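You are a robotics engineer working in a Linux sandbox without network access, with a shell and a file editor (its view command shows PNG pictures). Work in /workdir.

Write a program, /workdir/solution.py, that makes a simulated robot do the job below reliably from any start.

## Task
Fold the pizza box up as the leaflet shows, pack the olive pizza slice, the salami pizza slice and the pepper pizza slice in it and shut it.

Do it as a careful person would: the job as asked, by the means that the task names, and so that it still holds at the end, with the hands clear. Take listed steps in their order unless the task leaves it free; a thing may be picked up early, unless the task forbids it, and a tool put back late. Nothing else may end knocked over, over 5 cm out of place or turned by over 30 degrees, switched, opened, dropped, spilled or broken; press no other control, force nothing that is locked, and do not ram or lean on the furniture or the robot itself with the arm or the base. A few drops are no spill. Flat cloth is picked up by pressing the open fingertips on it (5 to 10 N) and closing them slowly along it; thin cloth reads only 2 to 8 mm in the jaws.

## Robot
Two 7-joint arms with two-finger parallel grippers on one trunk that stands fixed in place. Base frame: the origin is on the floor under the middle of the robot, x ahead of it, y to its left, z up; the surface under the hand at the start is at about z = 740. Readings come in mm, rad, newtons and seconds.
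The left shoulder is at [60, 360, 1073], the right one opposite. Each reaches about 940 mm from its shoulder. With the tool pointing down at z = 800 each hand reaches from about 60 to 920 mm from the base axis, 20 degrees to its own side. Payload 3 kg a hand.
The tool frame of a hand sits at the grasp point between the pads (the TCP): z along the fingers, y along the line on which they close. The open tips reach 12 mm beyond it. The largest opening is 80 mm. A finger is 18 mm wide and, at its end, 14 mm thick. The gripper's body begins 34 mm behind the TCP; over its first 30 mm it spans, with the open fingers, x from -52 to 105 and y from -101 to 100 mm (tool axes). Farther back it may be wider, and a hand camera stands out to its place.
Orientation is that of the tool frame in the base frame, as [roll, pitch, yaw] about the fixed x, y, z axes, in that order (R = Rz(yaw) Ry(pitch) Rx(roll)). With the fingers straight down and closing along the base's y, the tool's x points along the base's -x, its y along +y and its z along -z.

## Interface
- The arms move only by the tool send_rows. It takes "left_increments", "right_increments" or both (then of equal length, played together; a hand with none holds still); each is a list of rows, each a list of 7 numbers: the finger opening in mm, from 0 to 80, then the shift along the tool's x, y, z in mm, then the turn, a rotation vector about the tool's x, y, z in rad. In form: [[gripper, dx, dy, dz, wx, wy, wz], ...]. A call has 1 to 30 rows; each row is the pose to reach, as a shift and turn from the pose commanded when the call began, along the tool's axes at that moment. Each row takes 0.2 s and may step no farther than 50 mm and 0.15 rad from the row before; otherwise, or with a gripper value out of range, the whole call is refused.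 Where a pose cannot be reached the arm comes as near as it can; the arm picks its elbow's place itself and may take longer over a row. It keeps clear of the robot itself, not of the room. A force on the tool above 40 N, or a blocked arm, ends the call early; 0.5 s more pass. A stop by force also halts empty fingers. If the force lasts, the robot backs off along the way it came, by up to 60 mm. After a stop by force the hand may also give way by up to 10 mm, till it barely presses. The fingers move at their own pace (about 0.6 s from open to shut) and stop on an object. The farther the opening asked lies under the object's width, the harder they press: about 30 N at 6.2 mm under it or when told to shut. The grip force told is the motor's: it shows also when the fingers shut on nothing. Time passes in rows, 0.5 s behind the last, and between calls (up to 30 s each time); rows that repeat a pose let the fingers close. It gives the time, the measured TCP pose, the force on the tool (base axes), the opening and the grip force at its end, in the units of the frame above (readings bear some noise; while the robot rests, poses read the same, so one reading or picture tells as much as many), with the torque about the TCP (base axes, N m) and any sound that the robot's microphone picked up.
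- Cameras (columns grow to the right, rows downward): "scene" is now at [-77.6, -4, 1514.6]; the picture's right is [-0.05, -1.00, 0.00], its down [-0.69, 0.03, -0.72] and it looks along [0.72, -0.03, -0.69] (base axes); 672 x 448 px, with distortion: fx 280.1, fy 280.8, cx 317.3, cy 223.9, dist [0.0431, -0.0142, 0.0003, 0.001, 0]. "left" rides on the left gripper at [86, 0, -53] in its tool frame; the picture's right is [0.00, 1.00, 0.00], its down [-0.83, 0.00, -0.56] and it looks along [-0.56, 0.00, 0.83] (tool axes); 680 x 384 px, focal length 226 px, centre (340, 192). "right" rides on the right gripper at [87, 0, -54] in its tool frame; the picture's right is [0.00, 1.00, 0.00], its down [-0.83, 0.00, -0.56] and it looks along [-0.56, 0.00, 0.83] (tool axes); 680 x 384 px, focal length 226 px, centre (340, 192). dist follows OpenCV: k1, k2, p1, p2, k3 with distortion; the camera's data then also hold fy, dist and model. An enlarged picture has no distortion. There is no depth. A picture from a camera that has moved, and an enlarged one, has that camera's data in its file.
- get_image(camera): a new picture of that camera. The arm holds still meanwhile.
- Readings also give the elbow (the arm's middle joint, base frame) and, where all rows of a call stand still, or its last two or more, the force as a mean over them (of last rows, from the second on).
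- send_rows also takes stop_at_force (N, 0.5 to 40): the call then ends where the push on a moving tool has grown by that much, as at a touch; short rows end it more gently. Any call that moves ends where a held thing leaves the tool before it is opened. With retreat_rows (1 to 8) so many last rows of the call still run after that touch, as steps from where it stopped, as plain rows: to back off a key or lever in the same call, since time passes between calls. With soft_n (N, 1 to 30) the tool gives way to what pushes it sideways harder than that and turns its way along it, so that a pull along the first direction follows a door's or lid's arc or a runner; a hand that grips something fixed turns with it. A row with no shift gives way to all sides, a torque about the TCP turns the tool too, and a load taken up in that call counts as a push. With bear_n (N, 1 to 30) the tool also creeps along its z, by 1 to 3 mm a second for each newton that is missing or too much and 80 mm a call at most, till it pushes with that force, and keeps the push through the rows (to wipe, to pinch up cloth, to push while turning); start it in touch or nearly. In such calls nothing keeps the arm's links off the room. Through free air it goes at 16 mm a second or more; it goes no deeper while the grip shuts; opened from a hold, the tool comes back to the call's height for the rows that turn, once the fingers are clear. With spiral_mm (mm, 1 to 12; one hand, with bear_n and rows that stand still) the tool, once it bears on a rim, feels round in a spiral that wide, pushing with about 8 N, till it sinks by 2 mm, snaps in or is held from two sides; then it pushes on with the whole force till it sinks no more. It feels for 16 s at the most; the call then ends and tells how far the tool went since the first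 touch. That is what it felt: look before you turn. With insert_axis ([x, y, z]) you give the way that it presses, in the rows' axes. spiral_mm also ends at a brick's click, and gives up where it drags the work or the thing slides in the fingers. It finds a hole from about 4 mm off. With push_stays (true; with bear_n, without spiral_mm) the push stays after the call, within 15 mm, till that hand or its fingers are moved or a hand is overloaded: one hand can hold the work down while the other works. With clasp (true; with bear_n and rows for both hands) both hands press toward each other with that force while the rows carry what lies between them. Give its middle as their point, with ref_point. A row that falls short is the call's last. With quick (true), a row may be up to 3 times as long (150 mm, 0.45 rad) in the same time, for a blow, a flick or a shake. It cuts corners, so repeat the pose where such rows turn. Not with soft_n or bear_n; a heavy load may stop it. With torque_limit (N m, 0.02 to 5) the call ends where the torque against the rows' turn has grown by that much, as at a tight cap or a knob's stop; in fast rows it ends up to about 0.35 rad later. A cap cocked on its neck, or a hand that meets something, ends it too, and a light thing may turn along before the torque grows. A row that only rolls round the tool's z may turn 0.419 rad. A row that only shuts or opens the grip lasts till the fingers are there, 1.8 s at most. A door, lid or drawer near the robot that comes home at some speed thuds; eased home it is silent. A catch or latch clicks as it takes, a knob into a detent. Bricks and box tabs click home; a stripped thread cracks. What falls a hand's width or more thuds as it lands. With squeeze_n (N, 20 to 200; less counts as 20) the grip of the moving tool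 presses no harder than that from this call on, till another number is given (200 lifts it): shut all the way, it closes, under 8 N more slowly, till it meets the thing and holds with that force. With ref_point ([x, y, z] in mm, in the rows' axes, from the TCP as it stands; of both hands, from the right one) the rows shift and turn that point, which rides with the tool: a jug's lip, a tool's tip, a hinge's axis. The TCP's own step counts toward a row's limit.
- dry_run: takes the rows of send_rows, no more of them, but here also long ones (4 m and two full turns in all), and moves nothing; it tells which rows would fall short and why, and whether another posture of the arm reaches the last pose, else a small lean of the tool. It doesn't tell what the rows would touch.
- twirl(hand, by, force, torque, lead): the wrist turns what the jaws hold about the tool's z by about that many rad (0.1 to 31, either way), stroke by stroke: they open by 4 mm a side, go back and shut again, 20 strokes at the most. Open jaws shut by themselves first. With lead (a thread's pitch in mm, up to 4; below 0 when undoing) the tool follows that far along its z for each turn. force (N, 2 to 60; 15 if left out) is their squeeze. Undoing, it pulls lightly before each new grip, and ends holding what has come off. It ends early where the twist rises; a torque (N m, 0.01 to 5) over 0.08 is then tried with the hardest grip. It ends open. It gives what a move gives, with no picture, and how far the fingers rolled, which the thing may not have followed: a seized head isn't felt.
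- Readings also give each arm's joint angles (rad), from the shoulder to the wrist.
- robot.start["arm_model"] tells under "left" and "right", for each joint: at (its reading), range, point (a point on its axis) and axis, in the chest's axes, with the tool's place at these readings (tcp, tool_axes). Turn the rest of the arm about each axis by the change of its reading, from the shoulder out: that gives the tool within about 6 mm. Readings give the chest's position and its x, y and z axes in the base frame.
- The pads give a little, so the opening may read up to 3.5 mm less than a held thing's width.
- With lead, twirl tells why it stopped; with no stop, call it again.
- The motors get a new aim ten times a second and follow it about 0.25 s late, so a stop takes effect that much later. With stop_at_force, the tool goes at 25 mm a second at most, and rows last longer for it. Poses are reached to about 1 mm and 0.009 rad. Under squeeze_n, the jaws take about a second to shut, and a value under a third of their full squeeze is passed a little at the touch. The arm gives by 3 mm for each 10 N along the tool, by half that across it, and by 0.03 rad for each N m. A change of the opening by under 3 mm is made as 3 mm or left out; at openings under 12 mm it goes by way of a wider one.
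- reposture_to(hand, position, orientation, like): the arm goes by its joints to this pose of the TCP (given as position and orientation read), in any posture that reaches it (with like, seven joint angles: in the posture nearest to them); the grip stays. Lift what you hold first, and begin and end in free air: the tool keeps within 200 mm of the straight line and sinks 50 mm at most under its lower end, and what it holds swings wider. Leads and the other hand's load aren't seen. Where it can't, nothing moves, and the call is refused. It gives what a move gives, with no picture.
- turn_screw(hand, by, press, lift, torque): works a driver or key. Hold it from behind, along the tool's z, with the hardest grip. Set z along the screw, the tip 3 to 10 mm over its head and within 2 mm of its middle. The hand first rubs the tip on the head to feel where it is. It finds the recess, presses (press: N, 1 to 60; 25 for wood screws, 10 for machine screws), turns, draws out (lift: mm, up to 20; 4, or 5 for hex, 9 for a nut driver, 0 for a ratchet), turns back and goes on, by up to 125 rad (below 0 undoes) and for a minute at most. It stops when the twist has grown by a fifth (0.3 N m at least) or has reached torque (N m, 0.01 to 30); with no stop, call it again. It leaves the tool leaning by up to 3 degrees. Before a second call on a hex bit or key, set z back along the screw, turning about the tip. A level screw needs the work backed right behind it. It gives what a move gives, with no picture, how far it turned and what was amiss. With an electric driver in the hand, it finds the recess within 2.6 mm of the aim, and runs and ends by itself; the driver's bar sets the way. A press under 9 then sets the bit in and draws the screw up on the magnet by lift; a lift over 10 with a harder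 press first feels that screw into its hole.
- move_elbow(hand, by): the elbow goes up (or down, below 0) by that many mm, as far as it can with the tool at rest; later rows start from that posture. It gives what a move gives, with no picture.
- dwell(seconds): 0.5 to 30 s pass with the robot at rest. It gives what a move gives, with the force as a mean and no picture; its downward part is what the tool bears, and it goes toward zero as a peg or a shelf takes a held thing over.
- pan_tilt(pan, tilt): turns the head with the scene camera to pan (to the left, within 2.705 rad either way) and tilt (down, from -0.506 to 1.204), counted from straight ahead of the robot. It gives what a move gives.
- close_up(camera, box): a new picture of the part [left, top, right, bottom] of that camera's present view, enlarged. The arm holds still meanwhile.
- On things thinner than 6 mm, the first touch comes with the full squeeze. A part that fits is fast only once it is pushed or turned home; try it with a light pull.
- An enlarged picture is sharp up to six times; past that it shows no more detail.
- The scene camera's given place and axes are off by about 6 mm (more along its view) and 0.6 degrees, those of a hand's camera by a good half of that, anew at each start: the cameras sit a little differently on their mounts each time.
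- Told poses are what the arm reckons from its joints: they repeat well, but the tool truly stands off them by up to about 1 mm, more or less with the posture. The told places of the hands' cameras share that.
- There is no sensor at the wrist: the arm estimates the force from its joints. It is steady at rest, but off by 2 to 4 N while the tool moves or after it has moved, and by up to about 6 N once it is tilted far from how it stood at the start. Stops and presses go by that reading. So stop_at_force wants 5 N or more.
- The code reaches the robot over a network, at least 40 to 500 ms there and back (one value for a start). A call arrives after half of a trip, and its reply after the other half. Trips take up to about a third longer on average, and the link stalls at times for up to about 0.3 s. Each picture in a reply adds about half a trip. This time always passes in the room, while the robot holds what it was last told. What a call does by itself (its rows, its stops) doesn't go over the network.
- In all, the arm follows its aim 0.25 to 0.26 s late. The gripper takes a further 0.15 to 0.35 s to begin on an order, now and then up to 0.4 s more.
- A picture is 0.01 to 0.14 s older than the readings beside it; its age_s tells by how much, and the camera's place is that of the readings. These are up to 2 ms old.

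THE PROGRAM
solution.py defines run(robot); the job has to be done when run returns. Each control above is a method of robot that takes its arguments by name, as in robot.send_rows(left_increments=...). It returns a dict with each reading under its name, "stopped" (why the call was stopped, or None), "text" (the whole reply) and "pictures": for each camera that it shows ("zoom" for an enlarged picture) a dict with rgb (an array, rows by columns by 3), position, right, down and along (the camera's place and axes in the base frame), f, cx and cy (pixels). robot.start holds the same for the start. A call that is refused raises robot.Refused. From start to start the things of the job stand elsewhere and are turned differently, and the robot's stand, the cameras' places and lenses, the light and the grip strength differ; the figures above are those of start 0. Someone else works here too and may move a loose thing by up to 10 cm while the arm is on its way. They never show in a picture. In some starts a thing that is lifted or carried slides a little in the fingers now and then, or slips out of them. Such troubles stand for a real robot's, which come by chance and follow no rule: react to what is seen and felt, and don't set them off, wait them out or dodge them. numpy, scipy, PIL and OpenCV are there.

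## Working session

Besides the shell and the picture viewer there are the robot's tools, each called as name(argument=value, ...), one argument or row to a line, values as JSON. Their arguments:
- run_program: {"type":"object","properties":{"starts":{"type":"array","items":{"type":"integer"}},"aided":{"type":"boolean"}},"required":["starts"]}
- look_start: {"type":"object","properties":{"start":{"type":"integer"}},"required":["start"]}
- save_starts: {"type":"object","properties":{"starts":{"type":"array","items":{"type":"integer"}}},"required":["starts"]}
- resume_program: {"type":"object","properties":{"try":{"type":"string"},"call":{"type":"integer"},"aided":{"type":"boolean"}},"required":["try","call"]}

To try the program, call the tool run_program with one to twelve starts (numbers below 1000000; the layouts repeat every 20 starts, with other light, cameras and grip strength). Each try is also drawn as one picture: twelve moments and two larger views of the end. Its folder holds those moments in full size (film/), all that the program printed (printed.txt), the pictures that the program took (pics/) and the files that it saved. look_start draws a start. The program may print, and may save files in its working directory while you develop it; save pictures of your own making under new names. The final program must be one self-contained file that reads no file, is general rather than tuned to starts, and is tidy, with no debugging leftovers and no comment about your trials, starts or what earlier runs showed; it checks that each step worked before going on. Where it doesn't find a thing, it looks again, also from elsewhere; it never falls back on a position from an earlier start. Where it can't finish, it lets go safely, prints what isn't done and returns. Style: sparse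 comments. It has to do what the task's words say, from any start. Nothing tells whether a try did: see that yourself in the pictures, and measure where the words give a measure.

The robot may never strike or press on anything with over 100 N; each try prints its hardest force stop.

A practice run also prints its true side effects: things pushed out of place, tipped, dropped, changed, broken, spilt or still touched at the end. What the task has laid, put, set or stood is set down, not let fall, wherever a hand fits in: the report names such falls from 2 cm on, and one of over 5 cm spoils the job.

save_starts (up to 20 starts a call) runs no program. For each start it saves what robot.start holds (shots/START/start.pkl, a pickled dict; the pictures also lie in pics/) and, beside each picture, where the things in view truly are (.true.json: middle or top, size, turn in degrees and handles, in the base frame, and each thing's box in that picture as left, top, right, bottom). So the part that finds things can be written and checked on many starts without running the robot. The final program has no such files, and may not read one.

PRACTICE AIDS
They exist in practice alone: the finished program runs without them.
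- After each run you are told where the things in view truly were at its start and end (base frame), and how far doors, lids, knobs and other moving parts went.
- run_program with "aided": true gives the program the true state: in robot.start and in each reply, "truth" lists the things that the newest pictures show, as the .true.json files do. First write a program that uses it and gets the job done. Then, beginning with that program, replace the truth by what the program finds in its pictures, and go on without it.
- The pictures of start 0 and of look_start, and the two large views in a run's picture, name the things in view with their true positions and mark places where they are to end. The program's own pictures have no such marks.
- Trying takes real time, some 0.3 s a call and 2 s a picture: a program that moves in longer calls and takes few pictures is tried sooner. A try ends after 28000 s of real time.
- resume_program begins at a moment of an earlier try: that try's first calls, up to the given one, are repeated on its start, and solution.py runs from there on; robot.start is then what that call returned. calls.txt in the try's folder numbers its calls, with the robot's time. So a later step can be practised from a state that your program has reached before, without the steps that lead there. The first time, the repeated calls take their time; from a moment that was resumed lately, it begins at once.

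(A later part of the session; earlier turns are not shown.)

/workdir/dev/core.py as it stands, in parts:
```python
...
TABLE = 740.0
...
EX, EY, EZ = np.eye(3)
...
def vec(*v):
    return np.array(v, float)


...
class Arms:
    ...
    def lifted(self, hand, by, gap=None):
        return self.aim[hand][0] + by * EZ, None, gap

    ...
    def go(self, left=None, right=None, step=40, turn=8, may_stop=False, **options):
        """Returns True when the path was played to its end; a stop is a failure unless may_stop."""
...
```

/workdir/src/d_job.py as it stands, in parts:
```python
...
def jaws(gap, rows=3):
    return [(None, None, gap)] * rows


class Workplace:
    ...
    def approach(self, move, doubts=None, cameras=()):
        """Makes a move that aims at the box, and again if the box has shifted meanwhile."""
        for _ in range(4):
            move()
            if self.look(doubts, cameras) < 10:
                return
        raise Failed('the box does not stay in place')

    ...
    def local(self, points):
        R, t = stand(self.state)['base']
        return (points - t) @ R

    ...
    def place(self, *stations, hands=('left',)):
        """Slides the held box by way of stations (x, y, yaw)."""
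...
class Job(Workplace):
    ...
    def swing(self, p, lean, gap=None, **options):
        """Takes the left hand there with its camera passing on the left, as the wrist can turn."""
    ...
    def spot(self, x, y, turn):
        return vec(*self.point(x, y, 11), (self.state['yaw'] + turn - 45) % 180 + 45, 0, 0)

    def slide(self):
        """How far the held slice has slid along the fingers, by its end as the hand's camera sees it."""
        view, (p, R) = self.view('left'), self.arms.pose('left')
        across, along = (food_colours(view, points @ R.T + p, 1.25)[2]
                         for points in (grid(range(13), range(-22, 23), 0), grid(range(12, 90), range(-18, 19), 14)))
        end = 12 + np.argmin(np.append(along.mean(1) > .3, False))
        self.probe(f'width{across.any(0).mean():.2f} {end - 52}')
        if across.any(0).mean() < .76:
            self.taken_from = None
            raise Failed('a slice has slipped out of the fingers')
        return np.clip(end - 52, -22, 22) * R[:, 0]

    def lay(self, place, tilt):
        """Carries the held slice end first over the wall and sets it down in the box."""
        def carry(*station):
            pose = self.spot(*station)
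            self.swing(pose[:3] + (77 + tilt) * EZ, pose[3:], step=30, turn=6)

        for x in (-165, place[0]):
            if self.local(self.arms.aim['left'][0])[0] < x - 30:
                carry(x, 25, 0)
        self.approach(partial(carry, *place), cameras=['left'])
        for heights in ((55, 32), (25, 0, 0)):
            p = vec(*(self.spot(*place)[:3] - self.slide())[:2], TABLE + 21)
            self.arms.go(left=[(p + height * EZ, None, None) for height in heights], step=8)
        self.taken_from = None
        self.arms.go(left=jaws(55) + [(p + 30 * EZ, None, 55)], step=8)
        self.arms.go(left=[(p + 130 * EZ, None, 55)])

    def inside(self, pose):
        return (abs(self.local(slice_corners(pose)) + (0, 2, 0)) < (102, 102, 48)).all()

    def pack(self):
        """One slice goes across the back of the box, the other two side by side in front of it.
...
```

```bash
cd /workdir && python3 - <<'EOF'
f='/workdir/src/d_job.py'; s=open(f).read()
a=s.index("    def lay(self"); b=s.index("    def inside(self")
s=s[:a]+'''    def lay(self, place, tilt):
        """Carries the held slice end first over the wall, holds it low over its place and sets it down."""
        def carry(*station):
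            pose = self.spot(*station)
            self.swing(pose[:3] + (77 + tilt) * EZ, pose[3:], step=30, turn=6)

        def lower():
            carry(*place)
            self.arms.go(left=[self.arms.lifted('left', -24 - tilt)], step=15)

        for x in (-165, place[0]):
            if self.local(self.arms.aim['left'][0])[0] < x - 30:
                carry(x, 25, 0)
        self.approach(lower, cameras=['left'])
        p = vec(*(self.spot(*place)[:3] - self.slide())[:2], TABLE + 21)
        self.arms.go(left=[(p + height * EZ, None, None) for height in (40, 0, 0)], step=8)
        self.taken_from = None
        self.arms.go(left=jaws(55) + [(p + 30 * EZ, None, 55)], step=8)
        self.arms.go(left=[(p + 130 * EZ, None, 55)])

'''+s[b:]
s=s.replace("across.any(0).mean() < .76","across.any(0).mean() < .72")
open(f,'w').write(s)
EOF
DROPS="lambda x,y,z: x>-148, lambda x,y,z: x>-104, None, lambda x,y,z: x>-62, lambda x,y,z: x>-15, None, lambda x,y,z: x>-180, lambda x,y,z: z<66" TRIES=8 python3 dev/build.py "pack+" 1 072_start312 fold_wings >/dev/null
```

```text
(no output)
```

```bash
cd /workdir && ls && wc -l src/* solution.py && cat src/d_job.py
```

```text
__pycache__
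bak
dev
lay.py
m.png
m0.png
m18.png
m2.png
pics
runs
shots
solution.py
src
start0
   162 src/a_geom.py
   230 src/b_see.py
   131 src/b_slices.py
   101 src/c_arms.py
   795 src/d_job.py
  1537 solution.py
  2956 total


# ---------------------------------------------------------------- the job

NEAR, FAR = ('side', -1), ('side', 1)
SPOTS = (0, -60, 0), (40, 30, 90), (-40, 30, 90)
FRONTS = [{'front': a, 'top': b, 'inner': c, ('ear', -1, 1): d, ('ear', 1, 1): d} for a, b, c, d in (
    (35, 0, 0, 81), (50, 52, 20, 82), (50, 48, 52, 82), (90, 80, 100, 90), (89.5, 88.5, 91, 90))]
LIDS = [{'back': a, 'lid': b, ('wing', -1): c, ('wing', 1): c} for a, b, c in (
    (0, 0, 0), (14, 5, 0), (27, 13, 0), (27, 13, 52), (48, 42, 52), (88, 66, 88), (90, 78, 88), (90, 89, 88))]


def springback(fold):
    """Where a fresh crease comes to rest after that fold."""
    return float(np.interp(fold, (0, 43, 70, 92, 108, 120, 144, 162, 172), (0, 19, 34, 46, 53, 62, 78, 88, 96)))


def between(*stations):
    return [a + k * (b - a) for a, b in zip(vec(*stations), stations[1:]) for k in arc(0, 1, 5 / max(*abs(b - a), 5))]


def distance(a, b):
    return np.linalg.norm([k * (a[name] - b[name]) for name, k in zip(POSE, (1, 1, 3))])


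def jaws(gap, rows=3):
    return [(None, None, gap)] * rows


class Workplace:
    """What is known of the box, and the ways to look at it and to hold it."""

    def __init__(self, robot):
        self.robot, self.arms = robot, Arms(robot)
        self.mounts = {camera: np.zeros(6) for camera in ('scene', *HANDS)}
        self.state = {'x': 690, 'y': -90, 'yaw': 0, **dict.fromkeys(NAMES[1:], 0.)}
        self.fixed, self.laid = set(), {}
        self.wide = self.edge = self.tray_side = self.holder = self.taken_from = None

    def view(self, camera, around=None):
        """A new picture; with `around`, a close-up from the head that takes in those points."""
        if around is None:
            picture = self.robot.get_image(camera=camera)['pictures'][camera]
        else:
            uv = np.clip(self.wide.project(around), 0, vec(*self.wide.light.shape[::-1]))
            box = [int(v) for v in (*uv.min(0), *uv.max(0))]
            picture = self.robot.close_up(camera=camera, box=box)['pictures']['zoom']
        return View(picture, self.mounts[camera], self.arms.capsules(camera))

    def close_up(self, margin=25):
        corners = np.vstack([PANELS[name][1] @ R.T + t for name, (R, t) in stand(self.state).items()])
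        return self.view('scene', np.vstack([corners + margin * d for d in (EX, -EX, EY, -EY)]))

    def look(self, doubts=None, cameras=(), shapes=({},)):
        """Measures where the box is and how its panels stand, starting from each of the shapes it may have.

        Returns how far the box is from where it was.
        """
        def fit(state, expected):
            for name in sorted(doubt, key=NAMES.index):
                if doubt[name] >= 3:
                    state = search_angle(views, {**state, name: expected[name]}, name, 2.5 * doubt[name])
            return refine(views, state, state, {'x': 5, 'y': 5, 'yaw': 2, **doubt})

        def rivals(guess, wide):
            starts = [guess]
            for panels in (TRAY, NAMES):
                rough = [guess, search_pose(views[0], guess, 126, 30, 6, panels)] if wide else [guess]
                for start in (search_pose(views[0], state, 12, 4, 2, panels) for state in rough):
                    if all(distance(start, other) > 3.5 for other in starts):
                        starts.append(start)
            return [fit(start, guess) for start in starts]

        doubt = {**dict.fromkeys(NAMES[1:], 1.5), 'back': 3, **(doubts or {})}
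        doubt = {name: doubt[name] for name in doubt if name not in self.fixed}
        before = self.state
        for again in (False, True):
            views = [self.close_up(130 if again else 25), *map(self.view, HANDS if again else cameras)]
            fits = [state for shape in shapes for state in rivals(before | shape, again or not self.holder)]
            best = max(fits, key=partial(merit, views))
            best = max(best, fit(search_pose(views[0], best, 12, 4, 2), best), key=partial(merit, views))
            self.share, count = agreement(views, best)
            if self.share > (.58 if again else .68) and count > 40:
                self.state = best
                return distance(best, before)
        raise Failed('the box is not seen as it should be')

    def approach(self, move, doubts=None, cameras=()):
        """Makes a move that aims at the box, and again if the box has shifted meanwhile."""
        for _ in range(4):
            move()
            if self.look(doubts, cameras) < 10:
                return
        raise Failed('the box does not stay in place')

    def fix(self, angles):
        self.state.update(angles)
        self.fixed |= set(angles)

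    def point(self, *p):
        R, t = stand(self.state)['base']
        return R @ p + t

    def local(self, points):
        R, t = stand(self.state)['base']
        return (points - t) @ R

    def way(self, *d):
        return rot(EZ, self.state['yaw']) @ d

    def at(self, point, R, gap=None, tip=(0, 0, 0), panel='base', angles=None):
        """The waypoint that puts the tool's point `tip` on a point of a panel, given as on the flat blank."""
        Q, t = stand({**self.state, **(angles or {})})[panel]
        return Q @ (point - R @ tip) + t, Q @ R, gap

    def astride(self, name, along, camera):
        """Waypoints with the fingers over a panel's free edge, by crease angle, opening and distance from the crease."""
        p, d = CREASES[name]
        return lambda angle, gap, r, lift=0, angles=None: self.at(
            p + along + r * d + lift * EZ, frame(-d, camera), gap, panel=name, angles={name: angle, **(angles or {})})

    def wall(self, hand):
        return self.astride(NEAR, 75 * EY, EY) if hand == 'left' else self.astride(NEAR, -70 * EY, -EY)

    def pinch(self, hand, waypoint):
        self.arms.move(hand, [waypoint] * 2 + jaws(0), step=12)
        if not 1.2 < self.arms.gap(hand) < 7:
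            raise Failed('the card is not between the fingers')

    def hold(self, hand, angle=None):
        """Takes the near side wall with that hand and stands it at the angle."""
        wall = self.wall(hand)
        if self.holder != hand or self.arms.gap(hand) < 1.2:
            self.let_go()
            if self.state['yaw'] < -45:
                self.arms.move(hand, [(wall(90, 40, 200)[0], frame(-EZ, EY), 40)])
            self.approach(lambda: self.arms.move(hand, [wall(max(self.state[NEAR], 65), 40, 130)]), {NEAR: 4})
            self.arms.move(hand, [wall(self.state[NEAR], 40, 80)])
            self.pinch(hand, wall(self.state[NEAR], 40, 39))
            self.holder, self.wall_rest = hand, self.state[NEAR]
        if angle:
            self.arms.move(hand, [wall(a, 0, 39) for a in arc(self.state[NEAR], angle)], step=15)
            self.state[NEAR] = angle

    def let_go(self):
        hand, self.holder = self.holder, None
        if hand:
            wall, angle = self.wall(hand), self.wall_rest
            self.arms.move(hand, [wall(a, 0, 39) for a in arc(self.state[NEAR], angle)] + jaws(36)
                           + [wall(angle, 36, 75), wall(max(angle, 70), 36, 150)], step=20)
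            self.state[NEAR] = angle
            self.arms.park(hand)

    def place(self, *stations, hands=('left',)):
        """Slides the held box by way of stations (x, y, yaw)."""
        R, t = stand(self.state)['base']
        held = {h: ((self.arms.aim[h][0] - t) @ R, R.T @ self.arms.aim[h][1]) for h in hands}
        paths = {hand: [] for hand in hands}
        for station in stations:
            start = vec(*map(self.state.get, POSE))
            for k in arc(0, 1, 8 / max(abs(station[2] - start[2]), 8)):
                self.state.update(zip(POSE, start + k * (station - start)))
                for hand, (p, Q) in held.items():
                    paths[hand].append(self.at(p + EZ, Q))
        if self.state['back'] < 5:
            self.state.update(back=2 * sin(self.state['yaw']), lid=0)
        self.arms.go(**{h: paths[h] + [self.at(*held[h])] for h in hands}, step=20, turn=4.5)

    def bring(self, x, y, yaw):
        """Has the box stand at that place, moved there by the left hand."""
        for _ in range(3):
            s = self.state
            if np.hypot(s['x'] - x, s['y'] - y) < 12 and abs(s['yaw'] - yaw) < 4:
                return
            self.hold('left')
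            s = self.state
            room = min(s['y'], self.tray_side - 250)
            cramped = abs(s['yaw'] - yaw) > 30 and s['y'] > room + 10
            self.place(*[(min(s['x'], x + 40), room, s['yaw'])] * int(cramped), (x, y, yaw))
            self.look()
        raise Failed('the box does not follow the hand')


class Job(Workplace):

    def survey(self):
        """Finds the flat blank and the table's edge, and the cameras' mount errors with them."""
        for pan in (0, -.15, .15, 0):
            self.robot.pan_tilt(pan=pan, tilt=.78)
            self.arms.park(*HANDS)
            for mount in self.mounts.values():
                mount[:] = 0
            self.wide = self.view('scene')
            self.state = search_pose(self.wide, {**self.state, 'x': 690, 'y': -90, 'yaw': 0}, 208, 42, 8)
            views = [self.close_up()]
            middle = self.point(0, -90, 220)
            for dx, dy, camera in ((-60, 260, (-.3, 1, 0)), (-110, 170, (-1, 0, 0))):
                self.arms.go(**{hand: [(middle + (dx, k * dy, 0), frame(-EZ, vec(*camera) * (1, k, 1)), 80)]
                                for hand, k in zip(HANDS, (1, -1))})
                views += map(self.view, HANDS)
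            self.arms.park(*HANDS)
            loose = {'x': 20, 'y': 20, 'yaw': 5}
            guesses = [search_pose(view, self.state, 33, 5, 3) for view in views]
            guesses = [refine([view], guess, guess, loose) for view, guess in zip(views, guesses)]
            state = {**self.state, **{k: np.median([guess[k] for guess in guesses[1:]]) for k in POSE}}
            self.mounts['scene'][:3] = vec(*[state[k] - guesses[0][k] for k in 'xy'], 0) @ views[0].told
            mounts = [(self.mounts['scene'], (6, 6, 9, .6, .6, .6))]
            mounts += [(self.mounts[hand], (3, 3, 5, .4, .4, .4)) for hand in HANDS]
            self.state = refine(views, state, state, loose, mounts, (10, 8, 6, 4, 3, 2, 2, 2))
            if min(agreement([view], self.state)[0] for view in views) > .7:
                strip = self.view('scene', vec(*[(x, y, TABLE) for x in (420, 620) for y in (-420, 260)]))
                self.edge = table_edge(views[1:] + [strip] * 2, self.state)
                found = self.slices()
                if found:
                    self.tray_side = min(p[1] - 68 * abs(sin(p[3])) - 57 * abs(cos(p[3])) for p in found.values())
                    return self.arms.park('left')
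        raise Failed('the flat blank and the slices are not found')

    def drag_to_edge(self):
        """Draws the blank with the fingertips until its near side juts out over the table's edge."""
        lean, tip, gain = rot(EY, -20) @ DOWN, (9, 0, 12), 1.6
        for _ in range(10):
            before = self.point(-101.5, 75, 0)
            shift = vec(self.edge + 11, np.clip(before[1], -90, 40), TABLE) - before
            if -9 < shift[0] < 30 and abs(shift[1]) < 40:
                return
            stroke = gain * shift * min(1, 150 / np.linalg.norm(gain * shift))
            spot = vec(0, -80, 0) - stroke @ rot(EZ, self.state['yaw']) / 4
            self.arms.go(right=[self.at(spot + 90 * EZ, lean, 80, tip)])
            if self.look() > 12:
                continue
            self.arms.go(right=[self.at(spot + 14 * EZ, lean, 80, tip)])
            p, R, _ = self.at(spot - EZ, lean, 80, tip)
            self.arms.go(right=[(p, R, 80)] * 2, step=5)
            self.arms.go(right=[(p + stroke, R, 80)] * 3, step=12)
            self.arms.go(right=[self.arms.lifted('right', 20), self.arms.lifted('right', 130)], step=20)
            self.state['x'] += .55 * stroke[0]
            self.state['y'] += .55 * stroke[1]
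            self.look()
            gain = np.clip(.95 * (stroke @ stroke) / max((self.point(-101.5, 75, 0) - before) @ stroke, 1), 1, 2.5)
        raise Failed('the blank does not come to the edge')

    def fold(self, hand, over, name, start, top, r, stay=None):
        """Bends the pinched panel to `top` and leads it back to where it rests, or to `stay`."""
        stay = stay or springback(top)
        self.arms.move(hand, [over(a, 0, r) for a in [*arc(start, top, 6), top, *arc(top, stay, 6)]], step=25)
        self.state[name] = stay

    def fold_near_side(self):
        wall = self.wall('left')
        for _ in range(4):
            if self.state[NEAR] > 45:
                return
            self.drag_to_edge()
            self.arms.park('right')
            self.arms.go(left=[wall(90, 70, 200), wall(60, 70, 130)])
            if self.look() < 8:
                self.arms.go(left=[wall(30, 70, 80)])
                self.pinch('left', wall(30, 70, 35))
                self.holder, self.wall_rest = 'left', springback(123)
                self.fold('left', wall, NEAR, 30, 123, 40, stay=70)
                self.look({NEAR: 4})
        raise Failed('the near side does not fold')

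    def lid_out(self):
        self.bring(min(self.edge + 100, 630), -170, -90)

    def lengthwise(self):
        self.bring(min(self.edge + 130, 660), min(self.tray_side - 265, -170), 0)

    def for_packing(self):
        self.bring(max(self.edge + 124, 655), min(self.tray_side - 125, -45), -90)
        self.let_go()

    def fold_far_side(self):
        """Pinched by its back ear, which juts out; then pressed over so that it stays nearly upright."""
        self.hold('left', 70)
        self.lid_out()
        if self.state[FAR] < 45:
            over = self.astride(FAR, -135 * EY, -EY)
            self.arms.go(right=[over(60, 70, 200), over(30, 70, 100)])
            self.pinch('right', over(30, 70, 40))
            self.fold('right', over, FAR, 30, 124, 40)
            self.arms.go(right=jaws(40) + [over(62, 40, 100)])
            self.arms.go(right=[self.arms.lifted('right', 60)])
            self.look({FAR: 8, ('ear', 1, -1): 6})

        def press(a):
            d, n = vec(cos(a), 0, sin(a)), vec(sin(a), 0, -cos(a))
            k = ramp(a, 85, 110)
            p = vec(101.5, 50, HALF) + (1 - k) * (50 * d + (4, 0, -11)) + k * 42 * d + HALF * n
            return self.at(p, frame(-EZ, -EY), 80, (0, 54, 12))

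        for top in (171, 174, 177):
            start = self.state[FAR] - 17
            p, R, _ = press(start)
            self.arms.go(right=[(p + 70 * EZ, R, 80), (p, R, 80)], step=25)
            self.arms.go(right=[press(a) for a in arc(start, top)], step=8)
            self.robot.dwell(seconds=3)
< truncated lines 323-530 >
...)}))
        self.arms.go(**{hand: [over(20, 70, 32)] * 2 + jaws(0) for hand, over in overs.items()}, step=12)
        if not all(1.2 < self.arms.gap(hand) < 7 for hand in HANDS):
            raise Failed('a wing is not between the fingers')
        for hand, s in (('right', 1), ('left', -1)):
            self.fold(hand, overs[hand], ('wing', s), 20, 108, 32)
        self.arms.go(**{hand: jaws(42) + [over(56, 42, 110)] for hand, over in overs.items()})
        self.arms.park('right', 'left')
        self.look({('wing', 1): 8, ('wing', -1): 8, 'lid': 3})
        if min(self.state['wing', s] for s in (-1, 1)) < 40:
            raise Failed('a wing does not stay up')

    def slices(self):
        """Where the slices lie, as the head sees them; the left hand looks for any that it misses."""
        def level(y):
            return vec(self.edge + 230, y, TABLE + 11, 0, 0, 0)

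        found = {}
        for y in (300, -100):
            found |= find_slices(self.view('scene', level(y)[:3] + vec(*product((-250, 250), (-280, 280), (-11,)))), level(y), 280)
        for y in (-100, 150, 400):
            if len(found) < len(KINDS):
                self.arms.go(left=[(vec(self.edge + 150, y, 980), DOWN, None)])
                found = find_slices(self.view('left'), level(y), 280) | found
        return found

    def grip_lightly(self):
        """Closes on a slice a little further each time, until it pushes back with a couple of newtons."""
        for gap in (46, 44.5, 43):
            forces = []
            for opening in (52, gap, gap, gap):
                self.arms.go(left=jaws(opening, 1))
                forces.append(self.arms.reading['left_finger_force'])
            if np.mean(forces[2:]) > 1.3:
                return
        raise Failed('the slice is not between the fingers')

    def ground(self, slices, points):
        """How high the hand has to stay at these points, for the table, the box's walls and those slices."""
        x, y, _ = self.local(points).T
        wall = (abs(np.maximum(abs(x), abs(y + 2.5)) - 106) < 6.5) & ((y > 0) | (abs(x) > 40))
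        heights = np.where(wall, 55, 7)
        for pose in slices:
            on = (abs((points - pose[:3]) @ rot(EZ, pose[3]))[:, :2] < SLICE[:2] + 2).all(1)
            heights = np.maximum(heights, 19 * on)
        return TABLE + heights

    def plan(self, kind, found, *offsets):
        return grasp_plan(found[kind], partial(self.ground, [found[k] for k in found if k != kind]), *offsets)

    def hover(self, kind, found):
        """Brings the open hand over a slice, aiming anew by its camera until the slice is where it was expected."""
        heights = [110, 45]
        for _ in range(8):
            plan = self.plan(kind, found) or self.plan(kind, found, (20, 30, 38))
            if not plan:
                break
            if not heights:
                return plan
            before = found[kind]
            self.swing(plan[0] - heights[0] * food_frame(*before[3:])[:, 2], plan[1], OPENING)
            view = self.view('left')
            seen = find_slices(view, before * (1, 1, 1, 0, 0, 0), 170) | find_slices(view, before, 170)
            if kind in seen:
                found[kind] = pose = seen[kind]
                turned = np.cross(*(food_frame(*at[3:])[:, 0] for at in (before, pose)))
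                miss = np.linalg.norm((pose - before)[:3]) + 50 * np.linalg.norm(turned)
                heights = [110, 45] if miss > 25 else heights[-1:] if miss > 7 else heights[1:]
                heights = [110] * len(heights) if abs(pose[4]) > 12 else heights
            elif heights[0] < 110:
                heights = [110]
            else:
                break
        raise Failed(f'the {kind} slice is not where it can be taken')

    def take(self, kind, found):
        """Grips a slice lightly across its width, lifts it and returns its tilt in the fingers.

        One that can only be held by an end is first drawn nearer.
        """
        for _ in range(3):
            p, lean, tilt = self.hover(kind, found)
            R = food_frame(*lean)
            self.laid.pop(kind, None)
            self.arms.go(left=[(p, R, OPENING)] * 2, step=12)
            self.grip_lightly()
            if self.plan(kind, found) or abs(self.local(p)[:2]).max() < 160:
                self.taken_from = p, lean
                self.arms.go(left=[self.arms.lifted('left', 15), self.arms.lifted('left', 68 + tilt)], step=15)
                return tilt
            shift = 60 * R[:, 1] * (1, 1, 0) * np.sign(R[:, 1] @ (SHOULDER['left'] - p))
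            self.arms.go(left=[(p + shift + EZ, R, None)] + jaws(OPENING) + [(p + shift + 110 * EZ, R, None)], step=12)
            found[kind][:3] += shift
        raise Failed(f'the {kind} slice does not come within reach')

    def swing(self, p, lean, gap=None, **options):
        """Takes the left hand there with its camera passing on the left, as the wrist can turn."""
        start, R, _ = self.arms.aim['left']
        camera = (np.degrees(np.arctan2(R[1, 0], R[0, 0])) + 50) % 360 - 50
        halfway = (start + p) / 2 + unit(SHOULDER['left'] - p) * (30, 30, 0)
        halfway[2] = max(start[2], p[2])
        long = np.linalg.norm(p - start) > 100 or abs(camera - lean[0]) > 60
        path = [(halfway, food_frame((camera + lean[0]) / 2), gap)] * int(long)
        self.arms.go(left=path + [(p, food_frame(*lean), gap)], **options)

    def spot(self, x, y, turn):
        return vec(*self.point(x, y, 11), (self.state['yaw'] + turn - 45) % 180 + 45, 0, 0)

    def slide(self):
        """How far the held slice has slid along the fingers, by its end as the hand's camera sees it."""
        view, (p, R) = self.view('left'), self.arms.pose('left')
        across, along = (food_colours(view, points @ R.T + p, 1.25)[2]
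                         for points in (grid(range(13), range(-22, 23), 0), grid(range(12, 90), range(-18, 19), 14)))
        end = 12 + np.argmin(np.append(along.mean(1) > .3, False))
        self.probe(f'width{across.any(0).mean():.2f} {end - 52}')
        if across.any(0).mean() < .72:
            self.taken_from = None
            raise Failed('a slice has slipped out of the fingers')
        return np.clip(end - 52, -22, 22) * R[:, 0]

    def lay(self, place, tilt):
        """Carries the held slice end first over the wall, holds it low over its place and sets it down."""
        def carry(*station):
            pose = self.spot(*station)
            self.swing(pose[:3] + (77 + tilt) * EZ, pose[3:], step=30, turn=6)

        def lower():
            carry(*place)
            self.arms.go(left=[self.arms.lifted('left', -24 - tilt)], step=15)

        for x in (-165, place[0]):
            if self.local(self.arms.aim['left'][0])[0] < x - 30:
                carry(x, 25, 0)
        self.approach(lower, cameras=['left'])
        p = vec(*(self.spot(*place)[:3] - self.slide())[:2], TABLE + 21)
        self.arms.go(left=[(p + height * EZ, None, None) for height in (40, 0, 0)], step=8)
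        self.taken_from = None
        self.arms.go(left=jaws(55) + [(p + 30 * EZ, None, 55)], step=8)
        self.arms.go(left=[(p + 130 * EZ, None, 55)])

    def inside(self, pose):
        return (abs(self.local(slice_corners(pose)) + (0, 2, 0)) < (102, 102, 48)).all()

    def pack(self):
        """One slice goes across the back of the box, the other two side by side in front of it.

        One that has fallen into the box is taken up again and laid, if the fingers have room.
        """
        def spots(kind):
            return [p for p in SPOTS if not any(overlap(self.spot(*p), found[k], 5) for k in packed if k != kind)]

        self.for_packing()
        for _ in range(7):
            self.arms.park('left')
            self.look()
            found = {kind: self.spot(*place) for kind, place in self.laid.items()} | self.slices()
            packed = [kind for kind in found if self.inside(found[kind])]
            loose = [kind for kind in KINDS if kind in found and
                     (kind not in packed or kind not in self.laid and self.plan(kind, found, (0, 10, 20, 30)))]
            if not loose:
                if len(packed) < len(KINDS):
                    raise Failed('a slice is not found')
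                return
            kind = loose[0] if spots(loose[0]) else max(packed, key=lambda k: len(spots(k)))
            free = spots(kind)
            if not free:
                raise Failed('there is no room in the box')
            self.lay(free[0], self.take(kind, found))
            self.laid[kind] = free[0]
        raise Failed('the slices do not stay in the box')

    def lower_lid(self):
        """The fingertips squeeze both wings in and carry the lid over by them till they are between the sides."""
        def squeeze(s, back, lid, ahead=0, x=94.5, n=24, tilt=58, gap=0):
            p = self.at(vec(s * x, -157.5 - 160, HALF + n), DOWN, panel='lid', angles={'back': back, 'lid': lid})[0]
            R = rot(EZ, self.state['yaw']) @ rot(EX, -.3 * (back + lid - 20)) @ frame(vec(-s * sin(tilt), 0, -cos(tilt)), -EY)
            return p + self.way(0, ahead, 0) - R @ (9, s * (14 + gap / 2), 12), R, gap

        def both(*stations, **options):
            self.arms.go(**{hand: [squeeze(s, *at) for at in stations] for hand, s in zip(HANDS, (-1, 1))}, **options)

        if self.state['back'] > 80 and min(self.state['wing', s] for s in (-1, 1)) > 80:
            return
        self.for_packing()
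        self.approach(lambda: both((self.state['back'], self.state['lid'], 0, 160, 100, 10, 30)), {'lid': 3})
        rest = self.state['back'], self.state['lid'], 0
        both((*rest, 140, 14, 10, 30))
        both(*[(*rest, x, n, 10, 30) for x, n in ((122, 14), (112, 19), (103, 23), (94.5, 24))], step=5)
        both(rest, step=10, turn=3.5)
        rising = (40, 22, 0), (50, 30, 0), (60, 37, 0), (70, 40, 0), (80, 42, 0), (88, 43, 3)
        both(*[at for at in rising if at[0] > rest[0]] or rising[-1:], step=8)
        both((90, 45, 15), (90, 51, 22), (90, 58, 25), (90, 66, 26), step=6)
        self.arms.go(**{hand: [(self.arms.aim[hand][0] + self.way(s * dx, 0, dz), None, 0) for dx, dz in ((18, 0), (50, 70))]
                        for hand, s in zip(HANDS, (-1, 1))}, step=8)
        self.arms.park(*HANDS)
        self.state['x'], self.state['y'], _ = self.point(0, 30, 0)
        self.look({'lid': 4, ('wing', 1): 3, ('wing', -1): 3}, shapes=LIDS[3:6])
        if self.state['back'] < 80 or min(self.state['wing', s] for s in (-1, 1)) < 80:
            raise Failed('the wings are not between the sides')

    def tuck_flap(self):
        """For a flap that has landed on the front wall: one finger presses the lid while the other draws the flap in."""
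        def straddle(depth, gap):
            return self.at(vec(50, -295.5, depth), rot(EX, -17) @ frame(EZ, EX), gap, (0, gap / 2, 12), 'lid')

        self.arms.go(right=[straddle(-70, 80), straddle(-15, 80)])
        self.arms.go(right=[straddle(*at) for at in [(2, 80)] * 2 + [(2, 62)] * 4 + [(9, 62)] * 2], step=4)
        self.probe('tuck', ['scene', 'left'])
        self.arms.go(right=[straddle(*at) for at in [(9, 80)] * 3 + [(-70, 80)]], step=15)

    def shut(self):
        """One fingertip presses the lid home, where the wings' spring holds it."""
        def press(angle):
            return self.at(vec(0, -106.5 + 180 * cos(angle), 54 + 180 * sin(angle)), DOWN, 0, (0, 14, 12))

        for beyond in (.5, 1.5, 2.5):
            start = 186 - self.state['back'] - self.state['lid']
            self.approach(lambda: self.arms.go(right=[press(start + 20)]), {'lid': 4}, ['right'])
            self.arms.go(right=[press(start)])
            self.arms.go(right=[press(a) for a in [*arc(start, -beyond, 2), -beyond]], step=6, stop_at_force=14, may_stop=True)
            self.probe('home', ['scene', 'left'])
            self.arms.go(right=[self.arms.lifted('right', 150)])
            self.arms.park('right')
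            self.look({'lid': 3}, shapes=LIDS[5:])
            if self.state['back'] > 86 and self.state['back'] + self.state['lid'] > 177:
                return
            if self.state['lid'] < 82:
                self.tuck_flap()
        raise Failed('the lid does not stay down')

    def clear(self):
        """Lets go of whatever is held and takes both hands away."""
        if self.taken_from and self.arms.gap('left') < 50:
            p, lean = self.taken_from
            self.swing(p + (68 + abs(lean[1])) * EZ, lean, step=30, turn=6)
            self.arms.go(left=[(p, None, None)] * 2 + jaws(56), step=8)
        self.taken_from = None
        for hand in HANDS:
            if hand != self.holder and self.arms.aim[hand][0][2] < 1000:
                opened = jaws(min(self.arms.gap(hand) + 22, 80))
                self.arms.move(hand, opened + [self.arms.drawn_back(hand, 70)], step=12, may_stop=True)
                self.arms.move(hand, [self.arms.lifted(hand, 100)], may_stop=True)
                self.arms.park(hand)
        self.let_go()


# What each step does, the angles that are in doubt after it has failed, and the shapes that the box may then have.
STEPS = (
    ('find the blank', Job.survey, None, None),
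    ('fold the near side up', Job.fold_near_side, {NEAR: 30}, [{}]),
    ('fold the far side up', Job.fold_far_side, {FAR: 30}, [{}]),
    ('fold the front ears in', Job.fold_front_ears, {('ear', 1, 1): 35, ('ear', -1, 1): 35}, [{}]),
    ('raise the front wall', Job.raise_front, {'front': 16}, [{}]),
    ('roll and lock the inner wall', Job.roll_front, {'front': 5, 'inner': 8}, FRONTS),
    ('fold the back ears in', Job.fold_back_ears, {('ear', 1, -1): 35, ('ear', -1, -1): 35}, [{}]),
    ('raise the back wall and lid', Job.raise_lid, {'lid': 3, 'flap': 25}, LIDS[:3]),
    ('fold the flap', Job.fold_flap, {'lid': 3, 'flap': 20}, [{}]),
    ('fold the wings', Job.fold_wings, {('wing', 1): 22, ('wing', -1): 22}, [{}]),
    ('pack the slices', Job.pack, {}, [{}]),
    ('lead the wings in', Job.lower_lid, {'back': 5, 'lid': 5, ('wing', 1): 6, ('wing', -1): 6}, LIDS[3:6]),
    ('shut the lid', Job.shut, {'lid': 3}, LIDS[5:]),
)


def attempt(job, step, doubts, shapes):
    """Does a step; after a failure the hands go clear, the box is measured afresh and the step is tried again."""
    for again in range(4):
        try:
            if again:
                job.clear()
                if shapes:
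                    job.look({NEAR: 5, **doubts}, HANDS, shapes)
            return step(job)
        except (Failed, job.robot.Refused) as error:
            print(f'{step.__name__}: {error}')
    raise Failed


def run(robot):
    job = Job(robot)
    for i, (_, *step) in enumerate(STEPS):
        try:
            attempt(job, *step)
        except Failed:
            print('Not done:', ', '.join(words for words, *_ in STEPS[i:]))
            with suppress(Failed, robot.Refused):
                job.clear()
            return
    print('The box is folded, packed and shut.')
```

```bash
cd /workdir && cat dev/build.py && cat src/b_slices.py
```

```text
# usage: build.py "stage stage" [loud] [run stage]   |   build.py final
import os, sys, glob, py_compile
core = ''.join(open(f).read() for f in sorted(glob.glob('/workdir/src/*.py')))
open('/workdir/dev/core.py', 'w').write(''.join(l for l in core.splitlines(True) if 'self.probe(' not in l))
if sys.argv[1] != 'final':
    a = sys.argv[1:]; res = None
    ALL = 'survey fold_near_side fold_far_side fold_front_ears raise_front roll_front fold_back_ears raise_lid fold_flap fold_wings pack lower_lid shut'.split()
    st = a[0].rstrip('+').split()
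    direct = not a[0].endswith('+'); a[0] = a[0].rstrip('+')
    if ':' in a[0]: i, j = a[0].split(':'); st = ALL[ALL.index(i) if i else 0:ALL.index(j) + 1 if j else None]
    if len(a) > 2:
        run = sorted(glob.glob(f'/workdir/runs/{a[2]}*'))[0]; res = f'{run}/ck_{a[3]}.pkl'
        calls = [l.split() for l in open(run + '/calls.txt') if 'dwell' in l]
        print(run, {l.split()[2]: min(calls, key=lambda c: abs(float(c[1]) - float(l.split()[3][2:])))[0] for l in open(run + '/log.txt') if '] ==' in l})
    core += open('/workdir/dev/hooks.py').read() + f'STAGES = {st}\nLOUD = {a[1] if len(a) > 1 else 2}\nRESUME = {res!r}\nDIRECT = {direct}\nPROBE = {os.environ.get("PROBE", "").split()}\nDROPS += [{os.environ.get("DROPS", "")}]\n'
    core = core.replace('for again in range(4):', 'for again in range(%s):' % os.environ.get('TRIES', 4))
else:
    core = ''.join(l for l in core.splitlines(True) if 'self.probe(' not in l).replace('self.share', 'share')
open('/workdir/solution.py', 'w').write(core); py_compile.compile('/workdir/solution.py', doraise=True)


# A slice's pose is its middle and the three angles of food_frame.
KINDS = ('olive', 'salami', 'pepper')
SLICE = vec(50.5, 22.7, 6.1)  # half the length, width and height of its outline
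OPENING = 60
FINGER = (0, 12), (7, 12), (14, 12), (14, 0), (20, -15), (26, -30)
HAND = vec(*[(x, k * (OPENING / 2 + y), z) for x in (-9, 9) for k in (-1, 1) for y, z in FINGER],
           *product((-30, 30), range(-100, 101, 10), (-34,)), *product(range(-52, 106, 12), (-20, 20), (-34,)))


def disc(size):
    return cv2.getStructuringElement(cv2.MORPH_ELLIPSE, (size, size))


def food_frame(camera, pitch=0, roll=0):
    """Fingers down and the camera towards that heading, then leant."""
    return rot(EZ, camera) * (1, -1, -1) @ rot(EY, pitch) @ rot(EX, roll)


def slice_corners(pose):
    return (2 * np.indices((2, 2, 2)).reshape(3, -1).T - 1) * SLICE @ food_frame(*pose[3:]).T + pose[:3]


def overlap(a, b, margin):
    a, b = ((tuple(pose[:2]), tuple(2 * SLICE[:2] + margin), pose[3]) for pose in (a, b))
    return cv2.rotatedRectangleIntersection(a, b)[0] != cv2.INTERSECT_NONE


def food_colours(view, points, ratio):
    """Red and green at a grid of points, against the picture's grey, and where the colour is that of pizza."""
    grey = np.median(view.rgb[::4, ::4], (0, 1))
    r, g, b = np.moveaxis((view.sample(view.rgb, view.project(points)) + 12.) / (grey + 12), -1, 0).astype(np.float32)
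    return r, g, np.maximum(r, g) > ratio * b


def fit_slice(view, plane, rim, topping):
    """The pose whose outline in that plane runs along the rim and round the topping, or None. It is flat if that fits."""
    def pose(v):
        x, y, heading, pitch, roll, lift = *v, *[0] * (6 - len(v))
        return vec(x, y, TABLE + 4.5 + lift + abs(food_frame(heading, pitch, roll)[2]) @ SLICE, heading, pitch, roll)

    def outline(v):
        rays = (slice_corners(pose(v)) - view.eye) @ axes
        corners = (eye - rays * eye[2] / rays[:, 2:])[:, :2]
        corners = corners[cv2.convexHull(np.float32(corners), returnPoints=False)[:, 0]]
        return corners, np.roll(corners, -1, 0) - corners

    def gaps(v):
        corners, sides = outline(v)
        normals = unit(sides)[:, ::-1] * (1, -1)
        out = (np.vstack([rim, topping]) @ normals.T - (corners * normals).sum(1)).max(1)
        return np.r_[out[:len(rim)], np.maximum(out[len(rim):], 0), v[3:] / vec(5, 2, 1.5)[:len(v) - 3]]

    def solve(*v):
        bounds = vec((-np.inf, -np.inf, -np.inf, -70, -30, -3), (np.inf, np.inf, np.inf, 70, 30, 20))[:, :len(v)]
        for scale in (8, 2):
            fit = least_squares(gaps, v, bounds=bounds, loss='cauchy', f_scale=scale, max_nfev=20)
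            v = fit.x
        return fit

    def traced(fit):
        met = rim[abs(fit.fun[:len(rim)]) < 3]
        length = np.minimum(np.linalg.norm(np.diff(met, axis=0), axis=1), 5).sum()
        return min(length / np.linalg.norm(outline(fit.x)[1], axis=1).sum(), len(met) / len(rim))

    axes = food_frame(*plane[3:])
    eye = (view.eye - plane[:3]) @ axes
    middle, (length, width), heading = cv2.minAreaRect(np.float32(rim))
    start = *plane[:2] + axes[:2, :2] @ middle, plane[3] - heading - 90 * (width > length)
    fit = solve(*start)
    if traced(fit) < .85:
        leant = min((solve(*v, pitch, 0, 0) for v in (start, fit.x) for pitch in (-45, -15, 15, 45)), key=lambda f: f.cost)
        fit = leant if traced(leant) > traced(fit) + .12 else fit
    return pose(fit.x) if traced(fit) > .55 else None


def find_slices(view, plane, reach):
    """kind -> pose of the slices that the view shows whole, near to a pose and roughly in its plane."""
    points = grid(range(-reach, reach), range(-reach, reach), 0) @ food_frame(*plane[3:]).T + plane[:3]
    r, g, food = food_colours(view, points, 1.45)
    shown = np.uint8(view.inside(view.project(points), 1))
    food = shown & food
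    shown = cv2.erode(shown, disc(5), borderValue=0)
    cv2.drawContours(food, cv2.findContours(food, cv2.RETR_EXTERNAL, cv2.CHAIN_APPROX_SIMPLE)[0], -1, 1, -1)
    food = cv2.morphologyEx(food, cv2.MORPH_OPEN, disc(9))
    toppings = np.zeros((3, *food.shape), np.uint8)
    toppings[1] = cv2.morphologyEx(np.uint8(g < .55 * r) & food, cv2.MORPH_OPEN, disc(11))
    dark = np.uint8(r < .72 * cv2.morphologyEx(r, cv2.MORPH_CLOSE, disc(15))) & cv2.erode(food, disc(5))
    count, marks, stats, _ = cv2.connectedComponentsWithStats(dark)
    for i in range(1, count):
        mark = marks == i
        green = g[mark].sum() / r[mark].sum()
        if stats[i, 4] > 25 and stats[i, 2:4].max() < 28 and green > .6:
            toppings[2 if green > .92 else 0, mark] = 1
    found = {}
    for contour in cv2.findContours(food, cv2.RETR_EXTERNAL, cv2.CHAIN_APPROX_NONE)[0]:
        here = toppings & cv2.drawContours(0 * food, [contour], 0, 1, -1)
        shares = here.sum((1, 2)) / (400, 1100, 350)
        rim = contour[::3, 0, ::-1]
        kinds = np.flatnonzero((shares > max(.45 * shares.max(), .2)) & shown[tuple(rim.T)].all())
        gaps = [cv2.distanceTransform(1 - here[k], cv2.DIST_L2, 3)[tuple(rim.T)] for k in kinds]
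        for k, gap in zip(kinds, gaps):
            own = rim[gap <= np.min(gaps, 0)]
            pose = fit_slice(view, plane, own - reach, np.argwhere(here[k])[::25] - reach) if 45 < len(own) < 220 else None
            if pose is not None:
                found[KINDS[k]] = pose
    return found


def grasp_plan(pose, ground, offsets=(0, 10)):
    """The plainest left-hand grasp of a slice that is within reach and clear of the `ground` heights, or None.

    It is given as the TCP, the hand's three angles and the slice's tilt in the fingers.
    """
    shoulder = vec(*SHOULDER['left'])
    outward = np.degrees(np.arctan2(*(pose[:3] - shoulder)[1::-1]))
    plans = []
    for flip, tilt, roll, offset in product((1, -1), np.arange(-20, 26, 2.5), (0, -2.5, 2.5, -5, 5), np.outer(offsets, (1, -1)).flat):
        turn = (pose[3] + 90 - 90 * flip - outward + 20) % 360 - 20
        lean = vec(outward + turn, *flip * pose[4:] + (tilt, roll))
        cost = abs(lean - (135, 0, 0)) @ (.04, .6, 1) + .4 * abs(tilt) + 2 * abs(roll) + 1.5 * abs(offset)
        plans += [(cost, lean, tilt, offset)] * int(turn < 288)
    for _, lean, tilt, offset in sorted(plans, key=lambda plan: plan[0]):
        R = food_frame(*lean)
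        p = pose[:3] + food_frame(*pose[3:]) @ (offset, 0, -9.4)
        lift = max((ground(HAND @ R.T + p) - HAND @ R[2]).max() - p[2], 0)
        wrist = p + lift * EZ - 207 * R[:, 2] - shoulder
        if lift < 4 and np.hypot(wrist @ R[:, 2], np.linalg.norm(np.cross(wrist, R[:, 2])) - 88) < 714:
            return p + lift * EZ, lean, abs(tilt)
    return None
```

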